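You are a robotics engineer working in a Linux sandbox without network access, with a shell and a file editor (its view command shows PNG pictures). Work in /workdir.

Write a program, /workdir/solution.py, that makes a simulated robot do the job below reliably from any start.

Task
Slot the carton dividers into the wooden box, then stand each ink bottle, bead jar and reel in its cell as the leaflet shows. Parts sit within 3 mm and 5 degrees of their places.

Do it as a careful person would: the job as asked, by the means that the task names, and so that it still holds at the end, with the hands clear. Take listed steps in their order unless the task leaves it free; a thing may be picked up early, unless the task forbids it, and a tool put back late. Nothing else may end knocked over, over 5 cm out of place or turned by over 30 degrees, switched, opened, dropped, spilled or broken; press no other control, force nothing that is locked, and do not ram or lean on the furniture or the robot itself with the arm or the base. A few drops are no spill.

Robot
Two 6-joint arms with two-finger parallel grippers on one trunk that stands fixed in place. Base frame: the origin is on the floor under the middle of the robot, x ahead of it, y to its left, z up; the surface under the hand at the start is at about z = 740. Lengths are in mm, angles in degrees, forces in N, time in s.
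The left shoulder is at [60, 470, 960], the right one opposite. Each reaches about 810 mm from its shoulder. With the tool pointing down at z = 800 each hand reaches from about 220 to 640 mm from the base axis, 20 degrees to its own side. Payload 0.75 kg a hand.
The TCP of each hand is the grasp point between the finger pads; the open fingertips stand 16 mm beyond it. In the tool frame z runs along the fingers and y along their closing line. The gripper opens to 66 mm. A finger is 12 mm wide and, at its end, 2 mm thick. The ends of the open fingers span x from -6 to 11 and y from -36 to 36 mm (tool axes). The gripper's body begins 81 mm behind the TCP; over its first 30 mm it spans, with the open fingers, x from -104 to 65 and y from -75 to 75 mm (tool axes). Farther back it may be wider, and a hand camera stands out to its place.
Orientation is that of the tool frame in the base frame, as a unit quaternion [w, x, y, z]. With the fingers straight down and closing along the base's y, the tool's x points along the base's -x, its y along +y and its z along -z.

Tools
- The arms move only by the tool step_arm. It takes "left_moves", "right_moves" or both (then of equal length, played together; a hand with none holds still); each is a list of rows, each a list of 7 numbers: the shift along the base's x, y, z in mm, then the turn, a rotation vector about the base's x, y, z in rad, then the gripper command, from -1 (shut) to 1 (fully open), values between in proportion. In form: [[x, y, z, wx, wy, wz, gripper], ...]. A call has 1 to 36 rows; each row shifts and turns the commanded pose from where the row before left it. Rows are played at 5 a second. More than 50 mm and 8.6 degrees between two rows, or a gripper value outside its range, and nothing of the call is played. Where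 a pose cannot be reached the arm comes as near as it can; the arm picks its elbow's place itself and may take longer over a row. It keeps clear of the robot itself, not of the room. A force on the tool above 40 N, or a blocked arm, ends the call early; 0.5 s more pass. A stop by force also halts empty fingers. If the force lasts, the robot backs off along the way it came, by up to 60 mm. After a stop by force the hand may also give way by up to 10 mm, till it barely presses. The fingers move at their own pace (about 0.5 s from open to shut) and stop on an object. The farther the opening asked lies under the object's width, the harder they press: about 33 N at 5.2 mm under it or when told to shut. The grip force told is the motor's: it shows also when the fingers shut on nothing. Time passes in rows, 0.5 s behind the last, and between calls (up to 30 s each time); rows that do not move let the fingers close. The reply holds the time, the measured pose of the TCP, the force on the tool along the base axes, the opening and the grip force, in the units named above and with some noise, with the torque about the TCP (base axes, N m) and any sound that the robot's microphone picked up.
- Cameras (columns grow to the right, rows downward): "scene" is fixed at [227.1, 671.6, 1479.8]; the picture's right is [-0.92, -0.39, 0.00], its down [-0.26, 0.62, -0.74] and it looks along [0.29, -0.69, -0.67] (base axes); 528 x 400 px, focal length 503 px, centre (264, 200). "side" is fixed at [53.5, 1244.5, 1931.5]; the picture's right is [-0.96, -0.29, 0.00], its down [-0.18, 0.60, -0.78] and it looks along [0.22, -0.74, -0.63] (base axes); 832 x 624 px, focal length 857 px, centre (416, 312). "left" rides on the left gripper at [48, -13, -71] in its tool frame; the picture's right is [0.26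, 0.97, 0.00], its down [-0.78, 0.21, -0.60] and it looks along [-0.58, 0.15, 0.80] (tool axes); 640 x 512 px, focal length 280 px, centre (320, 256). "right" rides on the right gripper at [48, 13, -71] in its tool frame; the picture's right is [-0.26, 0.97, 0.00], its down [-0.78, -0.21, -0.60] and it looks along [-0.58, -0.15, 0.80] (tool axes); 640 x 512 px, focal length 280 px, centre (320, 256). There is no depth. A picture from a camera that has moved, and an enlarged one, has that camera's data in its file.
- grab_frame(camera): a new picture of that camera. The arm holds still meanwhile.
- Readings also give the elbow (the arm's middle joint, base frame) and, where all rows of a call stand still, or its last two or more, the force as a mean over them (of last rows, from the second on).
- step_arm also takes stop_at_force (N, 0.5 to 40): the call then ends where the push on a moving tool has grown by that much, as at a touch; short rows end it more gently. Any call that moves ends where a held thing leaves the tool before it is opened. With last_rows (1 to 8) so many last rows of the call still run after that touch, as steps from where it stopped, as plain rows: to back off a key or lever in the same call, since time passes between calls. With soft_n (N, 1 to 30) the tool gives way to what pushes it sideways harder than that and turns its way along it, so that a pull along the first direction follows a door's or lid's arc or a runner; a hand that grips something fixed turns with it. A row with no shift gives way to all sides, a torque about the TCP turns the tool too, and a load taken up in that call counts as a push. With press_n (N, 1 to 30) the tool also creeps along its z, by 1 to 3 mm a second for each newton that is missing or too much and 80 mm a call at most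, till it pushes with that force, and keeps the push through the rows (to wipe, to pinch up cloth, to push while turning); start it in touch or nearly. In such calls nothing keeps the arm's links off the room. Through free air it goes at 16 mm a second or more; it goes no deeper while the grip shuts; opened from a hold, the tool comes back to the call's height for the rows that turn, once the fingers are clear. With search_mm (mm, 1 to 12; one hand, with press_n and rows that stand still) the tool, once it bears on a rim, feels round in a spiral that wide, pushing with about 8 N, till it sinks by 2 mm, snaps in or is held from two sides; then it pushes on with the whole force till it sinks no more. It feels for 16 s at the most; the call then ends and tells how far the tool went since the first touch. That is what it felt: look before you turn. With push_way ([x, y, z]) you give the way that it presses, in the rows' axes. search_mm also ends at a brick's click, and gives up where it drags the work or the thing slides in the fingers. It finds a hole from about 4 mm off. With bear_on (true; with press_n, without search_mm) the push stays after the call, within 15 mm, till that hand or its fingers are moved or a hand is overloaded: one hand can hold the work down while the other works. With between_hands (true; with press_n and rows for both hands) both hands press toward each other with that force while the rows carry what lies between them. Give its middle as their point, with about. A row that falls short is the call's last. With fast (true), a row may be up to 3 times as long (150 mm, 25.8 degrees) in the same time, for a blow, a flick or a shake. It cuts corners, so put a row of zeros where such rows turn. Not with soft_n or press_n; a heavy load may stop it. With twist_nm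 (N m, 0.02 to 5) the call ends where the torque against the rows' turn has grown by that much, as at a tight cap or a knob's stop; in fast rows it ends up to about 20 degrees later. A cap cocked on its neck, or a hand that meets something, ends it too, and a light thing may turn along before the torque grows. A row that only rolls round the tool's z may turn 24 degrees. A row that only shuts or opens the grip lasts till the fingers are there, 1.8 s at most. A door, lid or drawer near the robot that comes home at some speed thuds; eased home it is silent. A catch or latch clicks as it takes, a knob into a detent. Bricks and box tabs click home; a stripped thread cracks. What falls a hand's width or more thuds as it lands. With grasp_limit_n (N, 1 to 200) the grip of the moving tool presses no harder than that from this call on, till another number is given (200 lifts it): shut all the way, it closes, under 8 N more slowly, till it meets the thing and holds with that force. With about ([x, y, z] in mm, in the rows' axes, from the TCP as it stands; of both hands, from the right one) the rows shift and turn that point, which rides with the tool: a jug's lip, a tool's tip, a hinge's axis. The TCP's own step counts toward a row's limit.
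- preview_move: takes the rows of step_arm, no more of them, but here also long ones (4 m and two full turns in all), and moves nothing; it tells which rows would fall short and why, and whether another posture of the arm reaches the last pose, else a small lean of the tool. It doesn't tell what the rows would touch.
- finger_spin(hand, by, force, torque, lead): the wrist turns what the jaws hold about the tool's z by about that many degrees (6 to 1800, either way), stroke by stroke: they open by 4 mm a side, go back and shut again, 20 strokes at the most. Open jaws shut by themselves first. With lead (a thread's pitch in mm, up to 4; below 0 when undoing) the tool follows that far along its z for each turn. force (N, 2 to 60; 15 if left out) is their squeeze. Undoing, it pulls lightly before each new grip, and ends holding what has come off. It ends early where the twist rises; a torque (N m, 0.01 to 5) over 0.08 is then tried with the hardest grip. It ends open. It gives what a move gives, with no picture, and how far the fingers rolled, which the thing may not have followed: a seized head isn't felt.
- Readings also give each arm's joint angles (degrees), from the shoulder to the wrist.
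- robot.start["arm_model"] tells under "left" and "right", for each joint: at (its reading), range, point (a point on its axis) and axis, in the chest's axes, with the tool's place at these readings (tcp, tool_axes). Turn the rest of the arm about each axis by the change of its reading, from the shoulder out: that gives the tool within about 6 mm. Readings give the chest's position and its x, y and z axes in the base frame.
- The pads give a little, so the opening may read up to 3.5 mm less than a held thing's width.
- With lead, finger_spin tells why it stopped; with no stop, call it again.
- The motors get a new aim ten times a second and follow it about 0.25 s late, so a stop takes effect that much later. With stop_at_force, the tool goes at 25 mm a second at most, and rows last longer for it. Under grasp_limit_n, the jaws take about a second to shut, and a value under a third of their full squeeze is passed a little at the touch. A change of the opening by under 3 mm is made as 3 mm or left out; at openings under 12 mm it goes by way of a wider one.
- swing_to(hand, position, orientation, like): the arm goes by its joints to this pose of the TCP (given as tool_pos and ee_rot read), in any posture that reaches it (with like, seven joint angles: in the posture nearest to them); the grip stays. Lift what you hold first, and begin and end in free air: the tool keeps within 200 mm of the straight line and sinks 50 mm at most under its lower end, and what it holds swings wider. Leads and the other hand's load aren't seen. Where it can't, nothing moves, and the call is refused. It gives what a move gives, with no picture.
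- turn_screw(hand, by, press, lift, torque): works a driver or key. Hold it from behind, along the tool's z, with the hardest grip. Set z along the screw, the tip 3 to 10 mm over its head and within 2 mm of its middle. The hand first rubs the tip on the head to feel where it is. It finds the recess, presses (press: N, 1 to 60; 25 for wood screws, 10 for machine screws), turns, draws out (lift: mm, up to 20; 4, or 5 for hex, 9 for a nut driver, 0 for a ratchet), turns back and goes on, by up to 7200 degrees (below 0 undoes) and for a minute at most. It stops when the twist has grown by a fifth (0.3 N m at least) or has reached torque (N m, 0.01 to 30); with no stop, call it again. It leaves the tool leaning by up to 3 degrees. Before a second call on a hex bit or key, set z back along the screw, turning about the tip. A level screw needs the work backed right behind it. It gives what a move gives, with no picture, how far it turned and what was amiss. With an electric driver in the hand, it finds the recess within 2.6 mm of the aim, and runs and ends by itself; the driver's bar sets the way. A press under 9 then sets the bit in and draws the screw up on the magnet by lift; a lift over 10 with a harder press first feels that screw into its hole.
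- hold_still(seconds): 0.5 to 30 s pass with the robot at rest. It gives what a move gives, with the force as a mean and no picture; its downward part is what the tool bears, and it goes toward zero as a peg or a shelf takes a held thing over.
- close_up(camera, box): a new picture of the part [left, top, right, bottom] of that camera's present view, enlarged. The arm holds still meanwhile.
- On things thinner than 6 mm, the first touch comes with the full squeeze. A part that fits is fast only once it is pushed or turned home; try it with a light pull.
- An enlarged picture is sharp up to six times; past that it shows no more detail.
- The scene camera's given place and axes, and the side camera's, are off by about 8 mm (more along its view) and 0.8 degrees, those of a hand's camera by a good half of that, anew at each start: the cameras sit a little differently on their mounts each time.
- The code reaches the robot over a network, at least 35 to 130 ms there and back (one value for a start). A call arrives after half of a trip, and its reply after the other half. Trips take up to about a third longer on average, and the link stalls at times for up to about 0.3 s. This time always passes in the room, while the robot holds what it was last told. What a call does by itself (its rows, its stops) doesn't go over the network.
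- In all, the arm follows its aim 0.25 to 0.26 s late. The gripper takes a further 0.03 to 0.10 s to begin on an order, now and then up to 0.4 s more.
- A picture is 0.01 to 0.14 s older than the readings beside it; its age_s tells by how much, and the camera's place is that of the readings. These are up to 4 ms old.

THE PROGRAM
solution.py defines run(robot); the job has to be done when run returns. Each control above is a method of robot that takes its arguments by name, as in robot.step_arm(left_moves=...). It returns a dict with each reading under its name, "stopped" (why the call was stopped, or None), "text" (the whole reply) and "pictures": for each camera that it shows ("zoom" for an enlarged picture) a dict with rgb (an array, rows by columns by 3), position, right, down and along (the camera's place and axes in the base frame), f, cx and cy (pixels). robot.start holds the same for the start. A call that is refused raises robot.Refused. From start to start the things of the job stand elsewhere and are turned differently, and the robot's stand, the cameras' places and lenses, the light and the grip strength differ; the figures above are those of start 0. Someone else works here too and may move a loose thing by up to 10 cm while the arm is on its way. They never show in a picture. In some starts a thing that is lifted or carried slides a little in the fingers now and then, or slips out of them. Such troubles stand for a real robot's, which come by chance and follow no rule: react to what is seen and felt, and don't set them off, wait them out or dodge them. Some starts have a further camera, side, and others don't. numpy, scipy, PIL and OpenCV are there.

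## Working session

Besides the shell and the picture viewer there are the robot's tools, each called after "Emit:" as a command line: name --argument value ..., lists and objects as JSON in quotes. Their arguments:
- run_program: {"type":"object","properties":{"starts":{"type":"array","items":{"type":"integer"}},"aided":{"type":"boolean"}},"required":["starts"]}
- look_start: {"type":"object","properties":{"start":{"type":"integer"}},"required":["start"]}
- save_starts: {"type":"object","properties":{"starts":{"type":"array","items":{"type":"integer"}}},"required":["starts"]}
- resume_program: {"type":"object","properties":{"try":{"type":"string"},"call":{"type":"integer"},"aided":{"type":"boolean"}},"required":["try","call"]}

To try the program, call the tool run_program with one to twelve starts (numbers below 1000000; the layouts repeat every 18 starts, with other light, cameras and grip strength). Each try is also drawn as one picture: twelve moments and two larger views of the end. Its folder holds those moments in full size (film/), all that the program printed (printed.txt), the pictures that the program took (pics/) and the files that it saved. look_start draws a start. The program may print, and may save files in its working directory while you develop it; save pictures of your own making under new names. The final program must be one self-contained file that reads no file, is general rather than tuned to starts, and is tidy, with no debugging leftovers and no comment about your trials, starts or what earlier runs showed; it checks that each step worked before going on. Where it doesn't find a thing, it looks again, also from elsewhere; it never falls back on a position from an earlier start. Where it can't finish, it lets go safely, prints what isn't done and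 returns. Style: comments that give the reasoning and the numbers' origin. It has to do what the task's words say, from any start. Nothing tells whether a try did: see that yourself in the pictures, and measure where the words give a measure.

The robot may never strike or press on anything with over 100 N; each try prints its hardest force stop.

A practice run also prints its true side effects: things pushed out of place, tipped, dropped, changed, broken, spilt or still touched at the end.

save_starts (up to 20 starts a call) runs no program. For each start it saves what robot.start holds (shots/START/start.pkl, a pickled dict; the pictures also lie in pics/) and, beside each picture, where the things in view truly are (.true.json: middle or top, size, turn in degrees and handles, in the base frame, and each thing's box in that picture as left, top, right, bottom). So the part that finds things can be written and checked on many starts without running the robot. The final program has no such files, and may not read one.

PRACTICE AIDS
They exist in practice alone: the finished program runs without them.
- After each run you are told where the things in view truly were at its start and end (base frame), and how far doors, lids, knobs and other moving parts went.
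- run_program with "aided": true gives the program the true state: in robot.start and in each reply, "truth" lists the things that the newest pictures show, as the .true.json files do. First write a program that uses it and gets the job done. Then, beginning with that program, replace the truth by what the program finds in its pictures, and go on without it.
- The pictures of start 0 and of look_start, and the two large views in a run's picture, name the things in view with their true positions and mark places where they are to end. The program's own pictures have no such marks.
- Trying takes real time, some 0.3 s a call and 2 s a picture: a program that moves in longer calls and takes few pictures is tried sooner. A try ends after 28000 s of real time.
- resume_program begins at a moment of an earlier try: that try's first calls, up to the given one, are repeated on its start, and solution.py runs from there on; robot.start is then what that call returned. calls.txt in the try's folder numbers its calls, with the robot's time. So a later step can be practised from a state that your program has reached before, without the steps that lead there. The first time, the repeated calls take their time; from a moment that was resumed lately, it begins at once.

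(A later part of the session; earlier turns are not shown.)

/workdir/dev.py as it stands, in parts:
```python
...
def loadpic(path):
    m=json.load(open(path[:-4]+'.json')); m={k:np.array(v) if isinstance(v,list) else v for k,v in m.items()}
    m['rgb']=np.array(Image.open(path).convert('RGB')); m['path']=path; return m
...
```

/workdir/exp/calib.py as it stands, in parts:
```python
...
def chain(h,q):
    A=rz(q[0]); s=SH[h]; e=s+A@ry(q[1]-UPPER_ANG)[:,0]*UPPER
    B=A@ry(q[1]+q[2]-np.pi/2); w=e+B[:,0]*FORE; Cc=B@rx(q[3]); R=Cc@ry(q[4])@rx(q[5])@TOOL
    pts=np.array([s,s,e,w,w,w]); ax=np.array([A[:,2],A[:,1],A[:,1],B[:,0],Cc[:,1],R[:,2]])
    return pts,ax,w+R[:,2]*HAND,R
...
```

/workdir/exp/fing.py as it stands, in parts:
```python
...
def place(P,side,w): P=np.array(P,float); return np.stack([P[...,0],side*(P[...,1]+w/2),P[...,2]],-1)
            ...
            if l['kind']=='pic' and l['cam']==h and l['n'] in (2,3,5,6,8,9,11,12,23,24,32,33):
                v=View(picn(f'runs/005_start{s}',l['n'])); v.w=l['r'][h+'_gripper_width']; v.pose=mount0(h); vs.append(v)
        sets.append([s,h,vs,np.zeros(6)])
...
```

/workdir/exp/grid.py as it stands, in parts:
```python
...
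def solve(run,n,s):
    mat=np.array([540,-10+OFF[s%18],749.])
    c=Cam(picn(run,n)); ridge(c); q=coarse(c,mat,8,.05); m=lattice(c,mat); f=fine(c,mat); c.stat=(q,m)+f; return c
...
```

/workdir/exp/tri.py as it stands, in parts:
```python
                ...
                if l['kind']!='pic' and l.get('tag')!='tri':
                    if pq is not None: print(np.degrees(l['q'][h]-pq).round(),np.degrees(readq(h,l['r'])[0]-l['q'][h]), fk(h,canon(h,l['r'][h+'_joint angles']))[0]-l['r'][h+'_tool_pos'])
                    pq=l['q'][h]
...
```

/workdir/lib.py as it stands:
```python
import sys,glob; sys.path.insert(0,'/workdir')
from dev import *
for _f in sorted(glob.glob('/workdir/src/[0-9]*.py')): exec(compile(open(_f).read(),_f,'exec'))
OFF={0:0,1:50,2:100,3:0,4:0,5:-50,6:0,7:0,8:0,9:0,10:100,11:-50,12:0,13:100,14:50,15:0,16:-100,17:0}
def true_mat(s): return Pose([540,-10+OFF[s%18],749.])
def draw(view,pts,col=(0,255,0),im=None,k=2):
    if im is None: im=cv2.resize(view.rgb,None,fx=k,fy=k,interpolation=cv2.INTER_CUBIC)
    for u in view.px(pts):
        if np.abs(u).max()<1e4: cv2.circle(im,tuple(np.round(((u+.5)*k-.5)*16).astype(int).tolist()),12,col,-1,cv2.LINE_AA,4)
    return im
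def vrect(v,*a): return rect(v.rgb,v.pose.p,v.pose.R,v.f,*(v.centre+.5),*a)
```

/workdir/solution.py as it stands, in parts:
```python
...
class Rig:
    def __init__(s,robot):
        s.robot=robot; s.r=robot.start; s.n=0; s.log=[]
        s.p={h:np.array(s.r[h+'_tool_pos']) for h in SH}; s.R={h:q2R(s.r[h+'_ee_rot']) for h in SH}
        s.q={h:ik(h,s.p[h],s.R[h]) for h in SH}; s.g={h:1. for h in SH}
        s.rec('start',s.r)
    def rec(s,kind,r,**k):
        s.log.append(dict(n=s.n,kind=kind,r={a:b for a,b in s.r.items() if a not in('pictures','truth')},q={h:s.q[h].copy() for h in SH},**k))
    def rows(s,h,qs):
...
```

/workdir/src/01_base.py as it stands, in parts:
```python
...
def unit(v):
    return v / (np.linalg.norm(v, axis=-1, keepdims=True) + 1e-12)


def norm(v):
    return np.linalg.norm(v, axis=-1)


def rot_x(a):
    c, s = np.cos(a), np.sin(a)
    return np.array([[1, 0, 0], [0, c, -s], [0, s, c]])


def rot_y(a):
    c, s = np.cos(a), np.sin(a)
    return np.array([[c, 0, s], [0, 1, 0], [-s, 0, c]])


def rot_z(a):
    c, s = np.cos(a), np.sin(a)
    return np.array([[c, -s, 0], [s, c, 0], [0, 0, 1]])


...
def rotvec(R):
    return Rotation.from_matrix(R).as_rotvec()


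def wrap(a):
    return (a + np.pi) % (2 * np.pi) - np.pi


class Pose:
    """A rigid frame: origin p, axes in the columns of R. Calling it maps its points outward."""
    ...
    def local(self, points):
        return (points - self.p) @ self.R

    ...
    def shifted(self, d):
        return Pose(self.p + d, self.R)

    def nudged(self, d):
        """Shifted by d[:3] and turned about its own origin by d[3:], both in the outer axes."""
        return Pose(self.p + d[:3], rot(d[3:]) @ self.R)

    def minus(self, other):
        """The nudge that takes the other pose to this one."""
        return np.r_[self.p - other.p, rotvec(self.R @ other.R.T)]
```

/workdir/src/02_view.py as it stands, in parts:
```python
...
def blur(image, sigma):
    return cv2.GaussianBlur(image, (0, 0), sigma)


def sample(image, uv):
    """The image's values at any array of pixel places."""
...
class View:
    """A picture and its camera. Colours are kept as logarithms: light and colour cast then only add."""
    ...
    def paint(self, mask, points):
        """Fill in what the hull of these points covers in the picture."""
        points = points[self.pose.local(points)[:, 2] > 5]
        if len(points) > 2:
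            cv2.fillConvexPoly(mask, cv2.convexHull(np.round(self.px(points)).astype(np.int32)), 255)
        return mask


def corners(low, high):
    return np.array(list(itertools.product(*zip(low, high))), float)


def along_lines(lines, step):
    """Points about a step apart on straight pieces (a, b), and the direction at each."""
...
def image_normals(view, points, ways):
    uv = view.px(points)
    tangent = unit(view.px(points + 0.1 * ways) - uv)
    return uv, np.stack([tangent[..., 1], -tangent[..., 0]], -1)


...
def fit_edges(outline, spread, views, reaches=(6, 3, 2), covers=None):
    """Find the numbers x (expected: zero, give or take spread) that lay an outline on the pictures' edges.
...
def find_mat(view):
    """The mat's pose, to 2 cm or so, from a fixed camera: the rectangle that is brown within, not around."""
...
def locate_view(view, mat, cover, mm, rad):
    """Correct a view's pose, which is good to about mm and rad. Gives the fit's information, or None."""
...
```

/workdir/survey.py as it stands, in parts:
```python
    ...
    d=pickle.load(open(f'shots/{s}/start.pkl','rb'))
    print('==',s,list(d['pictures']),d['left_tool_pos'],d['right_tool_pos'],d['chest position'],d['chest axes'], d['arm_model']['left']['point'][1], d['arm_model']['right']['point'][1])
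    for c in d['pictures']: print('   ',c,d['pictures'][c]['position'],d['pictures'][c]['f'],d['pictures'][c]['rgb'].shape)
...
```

```bash
cd /workdir; cat > src/03_arm.py <<'E'
# ---------------------------------------------------------------- the arms

# Link lengths as in the arm model. The upper arm is cranked: 300 mm up and 59.55 mm ahead.
UPPER, CRANK, FORE, HAND = np.hypot(59.55, 300), np.arctan2(300, 59.55), 300.0, 199.74
LINK_TO_TOOL = np.array([[0.0, 0, 1], [0, 1, 0], [-1, 0, 0]])
OPEN = 66.0

# Joints in the order waist, shoulder, elbow, forearm roll, wrist, hand roll. A joint rests anywhere within
# STICKS of where its aim would put it, and lands within about SCATTER when it does move.
STICKS = np.array([0.25, 0.70, 0.40, 0.06, 0.06, 0.12]) * DEG
SCATTER = np.array([0.08, 0.13, 0.15, 0.1, 0.1, 0.1]) * DEG
SAG = np.array([0, 0.095, 0.095, 0.6, 0.5, 0]) * DEG       # how far it hangs under its aim, per N m

# A finger's corners: tool x, outward from half the opening, tool z. It is a wedge, and toes in by 6 degrees.
TIP_NEAR, TIP_FAR, TIP_OUTER = (7.74, -0.17, 15.4), (-2.04, -0.17, 15.4), (7.74, 2.04, 15.4)
ROOT_FAR, BACK_OUTER = (-24.05, 5.98, -45), (13.52, 15.14, -14)
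FINGER_OUTLINE = along_lines([(TIP_NEAR, TIP_FAR), (TIP_FAR, ROOT_FAR), (TIP_OUTER, BACK_OUTER)], 1.25)
FINGER_HULL = np.array([TIP_NEAR, TIP_FAR, TIP_OUTER, (-2.04, 2.04, 15.4), ROOT_FAR, BACK_OUTER,
                        (-12.7, 15.1, -14), (21, 5, -45), (21, 27, -40), (-24, 27, -40),
                        (22, 6, -62), (22, 28, -62), (-24, 6, -62), (-24, 28, -62)])


def on_finger(points, side, opening):
    return (np.asarray(points, float) + Y * opening / 2) * [1, side, 1]


def tool_axes(heading, lean, flipped=False):
    """Fingers down, their tips swung toward the heading by lean; the camera is behind them unless flipped."""
    return rot_z(heading) @ rot_y(-lean) @ np.diag([1.0, -1, -1] if flipped else [-1.0, 1, -1])


class Chain:
    """Kinematics of one arm."""

    def __init__(self, shoulder):
        self.shoulder = np.array(shoulder, float)

    def frames(self, q):
        """A point on each joint's axis, the axes, and the tool's pose."""
        waist = rot_z(q[0])
        elbow = self.shoulder + waist @ rot_y(q[1] - CRANK)[:, 0] * UPPER
        fore = waist @ rot_y(q[1] + q[2] - np.pi / 2) @ rot_x(q[3])
        wrist = elbow + fore[:, 0] * FORE
        R = fore @ rot_y(q[4]) @ rot_x(q[5]) @ LINK_TO_TOOL
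        points = np.array([self.shoulder, self.shoulder, elbow, wrist, wrist, wrist])
        axes = np.array([Z, waist[:, 1], waist[:, 1], fore[:, 0], fore[:, 1], R[:, 2]])
        return points, axes, Pose(wrist + R[:, 2] * HAND, R)

    def forward(self, q):
        return self.frames(q)[2]

    def jacobian(self, q, point=(0, 0, 0)):
        points, axes, tool = self.frames(q)
        return np.r_[np.cross(axes, tool(point) - points).T, axes.T]

    def load(self, q):
        """Gravity's torque on each joint in N m, with rough link masses: only its course matters."""
        points, axes, tool = self.frames(q)
        shoulder, elbow, wrist = points[1:4]
        torque = np.zeros(6)
        for kg, at, joints in ((0.8, 0.3 * shoulder + 0.7 * elbow, 2), (1.1, (elbow + wrist) / 2, 3),
                               (1.1, tool([-13, 0, -114]), 6)):
            lever = at - points[:joints]
            torque[:joints] += 9.81e-3 * kg * (lever[:, 0] * axes[:joints, 1] - lever[:, 1] * axes[:joints, 0])
        return torque

    def inverse(self, pose, near=None):
        """The joints for a pose, elbow up. Out of reach, the arm comes out straight."""
        w = pose.p - pose.R[:, 2] * HAND - self.shoulder
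        d = np.clip(norm(w), 50, UPPER + FORE - 1e-6)
        rise = np.arctan2(w[2], np.hypot(w[0], w[1]))
        upper = rise + np.arccos((UPPER ** 2 + d * d - FORE ** 2) / (2 * UPPER * d))
        fore = rise - np.arccos((FORE ** 2 + d * d - UPPER ** 2) / (2 * FORE * d))
        waist = np.arctan2(w[1], w[0])
        M = (rot_z(waist) @ rot_y(-fore)).T @ pose.R @ LINK_TO_TOOL.T
        q = np.array([waist, CRANK - upper, np.pi / 2 - CRANK + upper - fore, np.arctan2(M[1, 0], -M[2, 0]),
                      np.arccos(np.clip(M[0, 0], -1, 1)), np.arctan2(M[0, 1], M[0, 2])])
        return q if near is None else near + wrap(q - near)


class Arm:
    """One arm: what it reads, where it truly is, and moves that make up for its friction."""

    # Expected size of what makes the readings wrong: six joint zeros, six gives under load, the mat's place.
    ERRORS = np.r_[0.02, 0.03, 0.035, 0.04, 0.04, 0.04, 1e-6, 0.001, 0.003, 0.01, 0.01, 0.03, 18, 18, 3]

    def __init__(self, robot, hand):
        self.robot, self.hand, self.sign = robot, hand, (-1 if hand == "left" else 1)
        start = robot.start
        self.chain = Chain(np.add(start["chest position"], start["arm_model"][hand]["point"][1]))
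        self.read(start)
        told = self.chain.forward(self.q).inv() @ View(start["pictures"][hand]).told
        self.mount = Pose([48, 12.7 * self.sign, -70.8], told.R)
        self.errors, self.samples = np.zeros(len(self.ERRORS)), []
        self.rest, self.rest_at = np.zeros(6), self.q     # what the last picture adds to the model, and where
        self.trim = np.zeros(6)                           # learnt part of how far the joints hang off their aim
        self.aim_q = self.q - self.hang(self.q)
        self.aim = self.chain.forward(self.aim_q)
        self.grip = OPEN
        self.held = None

    def read(self, reply):
        """Take the joints from a reply, sharpened by the tool's pose, which is told more finely."""
        j, s = np.radians(reply[self.hand + "_joint angles"]), self.sign
        q = np.array([s * j[0], j[1], j[3], s * j[4], j[5], s * j[6]])
        told = Pose(reply[self.hand + "_tool_pos"], Rotation.from_quat(np.roll(reply[self.hand + "_ee_rot"], -1)).as_matrix())
        weight = np.array([1 / 0.07] * 3 + [1 / 0.0006] * 3)
        J = self.chain.jacobian(q) * weight[:, None]
        self.q = q + np.linalg.solve(J.T @ J + np.eye(6) / 0.0007 ** 2, J.T @ (weight * told.minus(self.chain.forward(q))))
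        self.opening = reply[self.hand + "_gripper_width"]
        self.squeeze = reply[self.hand + "_finger_force"]
        self.force = np.array(reply[self.hand + "_ft_force"], float)

    # -- where the hand truly is

    def modelled(self, q, errors, load):
        return self.chain.forward(q + errors[:6] + errors[6:12] * load).shifted(errors[12:])

    def nearness(self, q):
        return np.exp(-(((q - self.rest_at) / [0.3, 0.5, 0.9, 0.9, 0.9, 1.2]) ** 2).sum())

    def true_pose(self, q):
        return self.modelled(q, self.errors, self.chain.load(q)).nudged(self.rest * self.nearness(q))

    @property
    def pose(self):
        return self.true_pose(self.q)

    def rough_joints(self, pose):
        return self.chain.inverse(pose.shifted(-self.errors[12:])) - self.errors[:6]

    def joints(self, pose, near=None):
        """The readings at which the hand truly has this pose."""
        q = self.rough_joints(pose)
        q = q if near is None else near + wrap(q - near)
        plain = pose.nudged(-self.rest * self.nearness(q)).shifted(-self.errors[12:])
        return self.chain.inverse(plain, q) - self.errors[:6] - self.errors[6:12] * self.chain.load(q)

    def learn(self, camera, info):
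        """Take in a picture's true camera pose: refit the model at a new posture, keep the rest as local."""
        model_info = np.diag([1 / 0.7] * 3 + [1 / 0.003] * 3) ** 2
        if all(np.abs(self.q - s[0]).max() > 12 * DEG for s in self.samples) and len(self.samples) < 40:
            weight = np.linalg.cholesky(np.linalg.inv(np.linalg.inv(info) + np.linalg.inv(model_info))).T
            self.samples.append((self.q, self.chain.load(self.q), camera, weight))

            def misses(e):
                return np.concatenate([e] + [w @ seen.minus(self.modelled(q, e * self.ERRORS, load) @ self.mount)
                                             for q, load, seen, w in self.samples])
            self.errors = self.ERRORS * least_squares(misses, self.errors / self.ERRORS, loss="soft_l1", f_scale=2,
                                                      max_nfev=30 if len(self.samples) < 5 else 3).x
            self.rest = np.zeros(6)
        expected = self.pose @ self.mount
        camera = expected.nudged(np.linalg.solve(info + model_info, info @ camera.minus(expected)))
        self.rest = (camera @ self.mount.inv()).minus(self.modelled(self.q, self.errors, self.chain.load(self.q)))
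        self.rest_at = self.q
        return camera

    def picture(self):
        view = View(self.robot.grab_frame(camera=self.hand)["pictures"][self.hand])
        view.pose, view.opening = self.mount, self.opening
        self.hide_fingers(view)
        view.pose = self.pose @ self.mount
        return view

    def close_up(self, whole, points, margin=12):
        """An enlarged picture around the points, right after the whole picture."""
        uv, size = whole.px(points), np.array(whole.hidden.shape[::-1])
        half = size / 2 * np.clip(((np.ptp(uv, axis=0) + 2 * margin) / size).max(), 1 / 5, 1)
        middle = np.clip((uv.min(0) + uv.max(0)) / 2, half, size - half)
        box = [int(round(v)) for v in np.r_[middle - half, middle + half]]
        view = View(self.robot.close_up(camera=self.hand, box=box)["pictures"]["zoom"])
        view.pose, view.opening = self.mount, self.opening
        self.hide_fingers(view)
        view.pose, view.light, view.located = whole.pose @ whole.told.inv() @ view.told, whole.light, whole.located
        return view

    def hide_fingers(self, view):
        for side in (-1, 1):
            view.paint(view.hidden, on_finger(FINGER_HULL, side, self.opening))
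        view.hidden = cv2.dilate(view.hidden, np.ones((7, 7)), iterations=round(view.f / 280))

    def measure_mount(self, views):
        """Where the camera sits on the hand, from the fingers' outlines at different openings."""
        told = self.mount

        def outline(x, view):
            points, ways = FINGER_OUTLINE
            sides = np.repeat([-1, 1], len(points))
            camera = start.nudged(x)
            back = told @ camera.inv()
            inner_shows = view.opening / 2 - sides * camera.p[1] > 8
            return (back(np.concatenate([on_finger(points, s, view.opening) for s in (-1, 1)])),
                    np.concatenate([on_finger(ways, s, 0) for s in (-1, 1)]) @ back.R.T,
                    inner_shows | np.tile(points[:, 0] > TIP_NEAR[0], 2))

        def contrast(shift):
            total = 0
            for view, red in zip(views, reds):
                points, ways, facing = outline(np.r_[shift, 0, 0, 0], view)
                uv, normal = image_normals(view, points[facing], ways[facing])
                total += np.minimum(np.abs(np.subtract(*sample(red, np.stack([uv + 3 * normal, uv - 3 * normal])))), 0.5).mean()
            return total
        start, reds = told, [blur(v.log[..., 0], 1) for v in views]
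        for view in views:
            view.pose, view.hidden = told, np.zeros_like(view.hidden)
        start = told.shifted(max(itertools.product(np.arange(-12.5, 13, 2.5), repeat=3), key=contrast))
        fit = fit_edges(outline, [3, 3, 3, 0.005, 0.005, 0.005], views, (8, 4, 2, 2))
        if fit.share > 0.6:
            self.mount = start.nudged(fit.x)
        return fit.share > 0.6

    # -- moving

    def hang(self, q):
        return SAG * self.chain.load(q) + self.trim

    def play(self, aims, grips=None, **options):
        """Send joint aims, one a row. Gives why the robot stopped, if it did."""
        grips = [self.grip] * len(aims) if grips is None else grips
        for first in range(0, len(aims), 36):
            rows = []
            for q, grip in zip(aims[first:first + 36], grips[first:first + 36]):
                pose = self.chain.forward(q)
                rows.append([*pose.minus(self.aim).tolist(), float(np.clip(2 * grip / OPEN - 1, -1, 1))])
                self.aim, self.aim_q, self.grip = pose, q, grip
            reply = self.robot.step_arm(**{self.hand + "_moves": rows}, **options)
            self.read(reply)
            note("play", self, reply=reply, rows=len(rows))  #DEV
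            if reply["stopped"]:
                # The robot has dropped its aim and taken up one where it stands.
                self.trim = np.zeros(6)
                self.aim_q = self.q - self.hang(self.q)
                self.aim = self.chain.forward(self.aim_q)
                return str(reply["stopped"])
        return None

    def follow(self, path, moving=True, **options):
        """Go through these joint readings, with each aim ahead by as much as the joint sticks."""
        begin, last, way, aims = self.q, self.q, np.zeros(6), []
        for q in path:
            way = np.where(np.abs(q - last) > 1e-5, np.sign(q - last), way) * moving
            aims += self.between(aims[-1] if aims else self.aim_q, q - self.hang(q) + way * STICKS, 48, 8.3 * DEG)
            last = q
        long_way = norm(self.chain.forward(last).p - self.chain.forward(begin).p) > 25
        stopped = self.play(aims + aims[-1:] * int(long_way), **options)
        if not stopped:
            # A joint that has slid shows where the middle of its play lies; one that stuck shows a limit.
            miss = self.q - last
            slid = way * (self.q - begin) > 0.06 * DEG
            self.trim += np.clip(miss, -DEG, DEG) * np.where(slid, 0.5, np.where(way != 0, 0.8, 0.3))
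        return stopped

    def between(self, a, b, mm, rad):
        """Even steps in the joints from a to b, none longer for the tool than given."""
        n = 1
        while True:
            path = [a + (b - a) * t for t in np.linspace(0, 1, n + 1)]
            poses = [self.chain.forward(q) for q in path]
            steps = np.array([p.minus(o) for o, p in zip(poses, poses[1:])])
            worst = max(norm(steps[:, :3]).max() / mm, norm(steps[:, 3:]).max() / rad)
            if worst <= 1:
                return path[1:]
            n = max(n + 1, int(np.ceil(n * worst)))

    def straight(self, begin, q, end, mm):
        """Joint readings along the straight way between two true poses."""
        d, path = end.minus(begin), []
        n = int(np.ceil(max(norm(d[:3]) / mm, norm(d[3:]) / (6 * DEG), 1e-3)))
        for t in np.linspace(0, 1, n + 1)[1:]:
            q = self.joints(begin.nudged(d * t), q)
            path.append(q)
        return path

    def line(self, goal, mm=12.0, **options):
        """Straight to a true pose, by mm a row. A joint that has next to nothing to do stays stuck."""
        path = self.straight(self.pose, self.q, goal, mm)
        return self.follow(path, np.abs(np.array(path) - self.q).max(0) > 0.6 * SCATTER, **options)

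    def miss(self, goal, point):
        """Shift of a point of the tool, and turn, that are still lacking."""
        pose = self.pose
        return np.r_[goal(point) - pose(point), rotvec(goal.R @ pose.R.T)]

    def nudge(self, goal, within, point=(0, 0, 0), rows=1):
        """One small correction, by those joints that serve best: a heavy one that moves adds its scatter."""
        J, miss, plans = self.chain.jacobian(self.q, point) / within[:, None], self.miss(goal, point) / within, []
        for heavy in itertools.product((0, 1), repeat=3):
            moving = np.array(heavy + (1, 1, 1))
            A = J * moving
            step = np.linalg.solve(A.T @ A + np.eye(6) / (8 * DEG) ** 2, A.T @ miss)
            plans.append((((A @ step - miss) ** 2).sum() + ((A * SCATTER) ** 2).sum(), step))
        step = min(plans, key=lambda plan: plan[0])[1]
        return self.follow([self.q + step * (i + 1) / rows for i in range(rows)])

    def settle(self, goal, within, point=(0, 0, 0), tries=8):
        """Correct until the pose is within these six limits (mm along, rad about x, y and z)."""
        for _ in range(tries):
            if np.all(np.abs(self.miss(goal, point)) < within):
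                return True
            if self.nudge(goal, within, point):
                return False
            note("settle", self, miss=self.miss(goal, point))  #DEV
        return bool(np.all(np.abs(self.miss(goal, point)) < within))

    def set_grip(self, *openings, **options):
        """Work the fingers, with the heavy joints' aims in the middle of their play, where they stay put."""
        q = np.where(STICKS > 0.2 * DEG, self.q - self.hang(self.q), self.aim_q)
        return self.play([q] * (len(openings) + 1), [openings[0], *openings], **options)


def limits(flat, height, tilt, yaw=None):
    """Limits for settle: mm sideways and in height, degrees of tilt and of yaw."""
    return np.array([flat, flat, height, tilt * DEG, tilt * DEG, (yaw or tilt) * DEG])


E
cat > src/00_dev.py <<'E'
import pickle, time  #DEV
LOG = []  #DEV
CLOCK = [0.0, 0]  #DEV
def note(kind, arm=None, **k):  #DEV
    if "reply" in k:  #DEV
        r = k.pop("reply"); CLOCK[0] = r.get("t", CLOCK[0]); k.update(stopped=r["stopped"], text=r["text"] if r["stopped"] or "sound" in r["text"] else None)  #DEV
        if k["text"]: print("   !!", CLOCK, r["stopped"], [l for l in r["text"].split("\n") if not l.startswith(("left", "right", "chest", "t:"))])  #DEV
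    if arm is not None:  #DEV
        P = arm.pose; k.update(hand=arm.hand, q=arm.q.copy(), aim=arm.aim_q.copy(), p=P.p, R=P.R, opening=arm.opening, squeeze=arm.squeeze, force=arm.force, trim=arm.trim.copy(), mount=(arm.mount.p, arm.mount.R))  #DEV
    LOG.append(dict(kind=kind, t=CLOCK[0], call=CLOCK[1], **k))  #DEV
def say(*a):  #DEV
    import numpy as np  #DEV
    print("%.0f/%d p%d" % (CLOCK[0], CLOCK[1], NPIC[0]), *[(str(np.round(v, 2).tolist()).replace(",", "") if isinstance(v, (np.ndarray, float, np.floating)) else v) for v in a])  #DEV
NPIC = [0]  #DEV
class Spy:  #DEV
    def __init__(s, robot): s.r = robot; s.start = robot.start; s.Refused = robot.Refused; s.truth = None  #DEV
    def __getattr__(s, n):  #DEV
        def f(**k):  #DEV
            CLOCK[1] += 1; r = getattr(s.r, n)(**k)  #DEV
            if n in ("grab_frame", "close_up"): NPIC[0] += 1  #DEV
            s.truth = r.get("truth") or s.truth  #DEV
            return r  #DEV
        return f  #DEV
def dump(): pickle.dump(LOG, open("log.pkl", "wb"))  #DEV
E
cat > build.py <<'E'
import sys,glob
final='--final' in sys.argv; extra=[a for a in sys.argv[1:] if a!='--final']
F=sorted(glob.glob('/workdir/src/[0-9]*.py')); F=[F[1],F[0]]+F[2:]+extra
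t=''.join(open(f).read() for f in F)
if final: t=''.join(l for l in t.splitlines(True) if not l.rstrip().endswith('#DEV')).rstrip()+'\n'
compile(t,'s','exec'); open('/workdir/solution.py','w').write(t); print(len(t.splitlines()),'lines')
E
cat > exp/geo.py <<'E'
def run(robot):
    robot=Spy(robot)
    try: run2(robot)
    finally: dump()
def run2(robot):
    mat,sc=find_mat(View(robot.start['pictures']['scene'])); say('mat',mat.p,rotvec(mat.R)/DEG,sc)
    A={h:Arm(robot,h) for h in('left','right')}
    def look(a):
        v=a.picture(); e=v.pose; n=len(a.samples)
        info=locate_view(v,mat,v.hidden,*((12,.05) if n==0 else (5,.02) if n<4 else (3,.01)))
        if info is not None: v.pose=a.learn(v.pose,info); v.located=True
        d=v.pose.minus(e); say('look',a.hand,v.located,d[:3],d[3:]/DEG); note('view',a,n=NPIC[0],cam=(v.pose.p,v.pose.R),light=v.light,mat=(mat.p,mat.R),located=v.located); return v
    def zoom(a,v,pts):
        z=a.close_up(v,pts); note('view',a,n=NPIC[0],cam=(z.pose.p,z.pose.R),light=z.light,mat=(mat.p,mat.R),located=v.located,zoom=True)
    def P(a,x,y,z,lean,daz=0,roll=0):
        p=mat([x-540,y+10,z-749]); d=p-a.chain.shoulder
        return Pose(p,tool_axes(np.arctan2(d[1],d[0])+daz*DEG*a.sign,lean*DEG)@rot_z(roll*DEG*a.sign))
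    def go(a,*k,settle=False):
        g=P(a,*k); a.follow(a.between(a.q,a.joints(g),42,7.5*DEG)); m=a.miss(g,[0,0,0]); say(' go',m[:3],m[3:]/DEG); v=look(a)
        if settle:
            c=CLOCK[1]; ok=a.settle(g,limits(.6,1.5,.5)); m=a.miss(g,[0,0,0]); say(' settle',ok,CLOCK[1]-c,m[:3],m[3:]/DEG,a.trim/DEG); v=look(a)
        return v
    for a in A.values():
        g=P(a,450,-a.sign*250,1000,0,-30); a.follow(a.between(a.q,a.joints(g),42,7.5*DEG))
        vs=[a.picture()]; a.set_grip(24); vs.append(a.picture()); a.set_grip(OPEN); m0=a.mount
        say('mount',a.measure_mount(vs),a.mount.minus(m0)*[1,1,1,57.3,57.3,57.3]); look(a)
        go(a,560,-a.sign*250,930,10,-10); go(a,520,-a.sign*150,920,20,0,-90); go(a,480,-a.sign*250,900,0,0,20,settle=True)
    L,R=A['left'],A['right']
    cube=lambda x,y,z,r:mat(corners([x-540-r,y+10-r,z-749-r],[x-540+r,y+10+r,z-749+r]))
    for k,pts in [((420,245,840,5,30),[(445,195,760,22),(445,265,760,22)]),((540,245,830,10,25),[(565,175,760,25),(565,300,760,25)]),((545,260,860,5,-60),[(545,290,760,30)])]:
        v=go(L,*k,settle=True)
        for p in pts: zoom(L,v,cube(*p))
    go(L,420,350,950,0)
    for k,pts in [((470,-70,860,10,0),[(490,-110,765,16),(535,-110,765,16),(580,-60,765,16),(445,-60,765,16),(445,-110,765,16),(580,-110,765,16)]),
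                  ((530,-40,860,25,0,-150),[(490,-110,765,16),(535,70,765,16),(580,-20,765,16),(580,70,765,16),(661,-35,778,25),(651,-133,772,25)]),
                  ((600,-130,850,30,0),[(661,-35,778,25),(651,-133,772,22),(648,-197,775,22)]),
                  ((560,-300,850,25,0),[(623,-328,778,24),(685,-364,775,22)]),
                  ((360,-260,860,15,0),[(408,-285,772,22),(405,-215,775,22),(532,-235,775,22)]),
                  ((590,-130,930,45,-25),[(770,-60,810,45),(770,-145,810,45)])]:
        R.line(R.pose.shifted(Z*(max(890-R.pose.p[2],1))),30)
        v=go(R,*k,settle=True)
        for p in pts: zoom(R,v,cube(*p))
    g=R.aim; u=unit((g.p-R.chain.shoulder)*[1,1,0])
    print([round(float(norm(g.p+u*10*(i+1)-g.R[:,2]*HAND-R.chain.shoulder))) for i in range(14)],robot.preview_move(right_moves=[[*(u*10).tolist(),0,0,0,1]]*14)['text'])
E
cat >> lib.py <<'E'
def loadlog(run): return pickle.load(open(run+'/log.pkl','rb'))
def picfiles(run): return [f for f in sorted(glob.glob(f'{run}/pics/*.png'),key=lambda f:int(f.split('/')[-1].split('_')[0])) if '/000_' not in f]
def loadview(run,n,L=None,true=False):
    l=[l for l in (L or loadlog(run)) if l['kind']=='view' and l['n']==n][0]
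    v=View(loadpic(picfiles(run)[n-1])); v.pose=Pose(*l['mount']); v.opening=l['opening']; Arm.hide_fingers(v,v)
    v.pose=Pose(*l['cam']); v.light=l['light']; v.located=l['located']; v.l=l; v.mat=Pose(*l['mat'])
    if true: T=true_mat(int(run.split('start')[-1])); v.pose=T@v.mat.inv()@v.pose; v.mat=T
    return v
def last(s): return sorted(glob.glob(f'runs/*_start{s}'))[-1]
E
./py -c "
from lib import *
for s in range(20):
    d=pickle.load(open(f'shots/{s}/start.pkl','rb'))
    for c in ('scene','side'):
        m,sc=find_mat(View(d['pictures'][c])); print(s,c,(m.p-true_mat(s).p)[:2],round(rotvec(m.R)[2]/DEG,1),round(sc,2),end='   ')
    print()
"; python3 build.py exp/geo.py
```

```text
0 scene [-15.  -5.] 0.0 0.71   0 side [ 0. -5.] -1.5 0.67   
1 scene [-5. -5.] 0.0 0.72   1 side [5. 0.] 0.0 0.78   
2 scene [  0. -15.] 0.0 0.77   2 side [-5. -5.] 1.5 0.69   
3 scene [5. 5.] 0.0 0.58   3 side [10.  0.] 0.0 0.61   
4 scene [ 0. 15.] 0.0 0.71   4 side [  5. -10.] 0.0 0.8   
5 scene [5. 0.] 1.5 0.7   5 side [-15. -10.] -1.5 0.62   
6 scene [20.  0.] 1.5 0.69   6 side [ 10. -10.] 0.0 0.82   
7 scene [ 15. -15.] 1.5 0.64   7 side [0. 0.] 0.0 0.72   
8 scene [ -5. -15.] 0.0 0.72   8 side [-5.  0.] 0.0 0.71   
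9 scene [5. 0.] 0.0 0.75   9 side [ 5. -5.] -1.5 0.71   
10 scene [0. 0.] -1.5 0.65   10 side [-5. 20.] 0.0 0.62   
11 scene [ 15. -20.] 1.5 0.69   11 side [-5.  0.] -1.5 0.66   
12 scene [  5. -10.] 0.0 0.79   12 side [-10.   0.] -1.5 0.71   
13 scene [ 5. -5.] 0.0 0.75   13 side [-5. -5.] 0.0 0.63   
14 scene [-10.  -5.] -1.5 0.68   14 side [15.  0.] 0.0 0.61   
15 scene [10.  5.] 0.0 0.75   15 side [10. -5.] -1.5 0.56   
16 scene [15.  0.] -1.5 0.74   16 side [-5.  5.] -1.5 0.63   
17 scene [10. 10.] 0.0 0.71   17 side [5. 5.] 0.0 0.65   
18 scene [ 15. -40.] -1.5 0.66   18 side [ 10. -15.] 1.5 0.74   
19 scene [  0. -30.] 0.0 0.58   19 side [ -5. -30.] -1.5 0.65   
749 lines
```

```bash
cd /workdir && ls -la && cat build.py && cat exp/geo.py
```

```text
total 100
drwxr-xr-x  8 agent agent  4096 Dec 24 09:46 .
drwxr-xr-x 22 root  root   4096 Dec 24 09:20 ..
-rw-r--r--  1 agent agent   404 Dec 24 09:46 build.py
-rw-r--r--  1 agent agent  1221 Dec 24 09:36 dev.py
drwxr-xr-x  2 agent agent  4096 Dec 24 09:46 exp
-rw-r--r--  1 agent agent  1401 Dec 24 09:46 lib.py
-rw-r--r--  1 agent agent   671 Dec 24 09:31 mont.py
drwxr-xr-x  2 agent agent  4096 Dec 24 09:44 pics
-rwxr-xr-x  1 agent agent   147 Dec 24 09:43 py
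drwxr-xr-x 12 agent agent  4096 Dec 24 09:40 runs
drwxr-xr-x 22 agent agent  4096 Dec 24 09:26 shots
-rw-r--r--  1 agent agent 37866 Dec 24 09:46 solution.py
drwxr-xr-x  2 agent agent  4096 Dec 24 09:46 src
drwxr-xr-x  3 agent agent  4096 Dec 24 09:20 start0
-rw-r--r--  1 agent agent   807 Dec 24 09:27 survey.py
import sys,glob
final='--final' in sys.argv; extra=[a for a in sys.argv[1:] if a!='--final']
F=sorted(glob.glob('/workdir/src/[0-9]*.py')); F=[F[1],F[0]]+F[2:]+extra
t=''.join(open(f).read() for f in F)
if final: t=''.join(l for l in t.splitlines(True) if not l.rstrip().endswith('#DEV')).rstrip()+'\n'
compile(t,'s','exec'); open('/workdir/solution.py','w').write(t); print(len(t.splitlines()),'lines')
def run(robot):
    robot=Spy(robot)
    try: run2(robot)
    finally: dump()
def run2(robot):
    mat,sc=find_mat(View(robot.start['pictures']['scene'])); say('mat',mat.p,rotvec(mat.R)/DEG,sc)
    A={h:Arm(robot,h) for h in('left','right')}
    def look(a):
        v=a.picture(); e=v.pose; n=len(a.samples)
        info=locate_view(v,mat,v.hidden,*((12,.05) if n==0 else (5,.02) if n<4 else (3,.01)))
        if info is not None: v.pose=a.learn(v.pose,info); v.located=True
        d=v.pose.minus(e); say('look',a.hand,v.located,d[:3],d[3:]/DEG); note('view',a,n=NPIC[0],cam=(v.pose.p,v.pose.R),light=v.light,mat=(mat.p,mat.R),located=v.located); return v
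    def zoom(a,v,pts):
        z=a.close_up(v,pts); note('view',a,n=NPIC[0],cam=(z.pose.p,z.pose.R),light=z.light,mat=(mat.p,mat.R),located=v.located,zoom=True)
    def P(a,x,y,z,lean,daz=0,roll=0):
        p=mat([x-540,y+10,z-749]); d=p-a.chain.shoulder
        return Pose(p,tool_axes(np.arctan2(d[1],d[0])+daz*DEG*a.sign,lean*DEG)@rot_z(roll*DEG*a.sign))
    def go(a,*k,settle=False):
        g=P(a,*k); a.follow(a.between(a.q,a.joints(g),42,7.5*DEG)); m=a.miss(g,[0,0,0]); say(' go',m[:3],m[3:]/DEG); v=look(a)
        if settle:
            c=CLOCK[1]; ok=a.settle(g,limits(.6,1.5,.5)); m=a.miss(g,[0,0,0]); say(' settle',ok,CLOCK[1]-c,m[:3],m[3:]/DEG,a.trim/DEG); v=look(a)
        return v
    for a in A.values():
        g=P(a,450,-a.sign*250,1000,0,-30); a.follow(a.between(a.q,a.joints(g),42,7.5*DEG))
        vs=[a.picture()]; a.set_grip(24); vs.append(a.picture()); a.set_grip(OPEN); m0=a.mount
        say('mount',a.measure_mount(vs),a.mount.minus(m0)*[1,1,1,57.3,57.3,57.3]); look(a)
        go(a,560,-a.sign*250,930,10,-10); go(a,520,-a.sign*150,920,20,0,-90); go(a,480,-a.sign*250,900,0,0,20,settle=True)
    L,R=A['left'],A['right']
    cube=lambda x,y,z,r:mat(corners([x-540-r,y+10-r,z-749-r],[x-540+r,y+10+r,z-749+r]))
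    for k,pts in [((420,245,840,5,30),[(445,195,760,22),(445,265,760,22)]),((540,245,830,10,25),[(565,175,760,25),(565,300,760,25)]),((545,260,860,5,-60),[(545,290,760,30)])]:
        v=go(L,*k,settle=True)
        for p in pts: zoom(L,v,cube(*p))
    go(L,420,350,950,0)
    for k,pts in [((470,-70,860,10,0),[(490,-110,765,16),(535,-110,765,16),(580,-60,765,16),(445,-60,765,16),(445,-110,765,16),(580,-110,765,16)]),
                  ((530,-40,860,25,0,-150),[(490,-110,765,16),(535,70,765,16),(580,-20,765,16),(580,70,765,16),(661,-35,778,25),(651,-133,772,25)]),
                  ((600,-130,850,30,0),[(661,-35,778,25),(651,-133,772,22),(648,-197,775,22)]),
                  ((560,-300,850,25,0),[(623,-328,778,24),(685,-364,775,22)]),
                  ((360,-260,860,15,0),[(408,-285,772,22),(405,-215,775,22),(532,-235,775,22)]),
                  ((590,-130,930,45,-25),[(770,-60,810,45),(770,-145,810,45)])]:
        R.line(R.pose.shifted(Z*(max(890-R.pose.p[2],1))),30)
        v=go(R,*k,settle=True)
        for p in pts: zoom(R,v,cube(*p))
    g=R.aim; u=unit((g.p-R.chain.shoulder)*[1,1,0])
    print([round(float(norm(g.p+u*10*(i+1)-g.R[:,2]*HAND-R.chain.shoulder))) for i in range(14)],robot.preview_move(right_moves=[[*(u*10).tolist(),0,0,0,1]]*14)['text'])
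```

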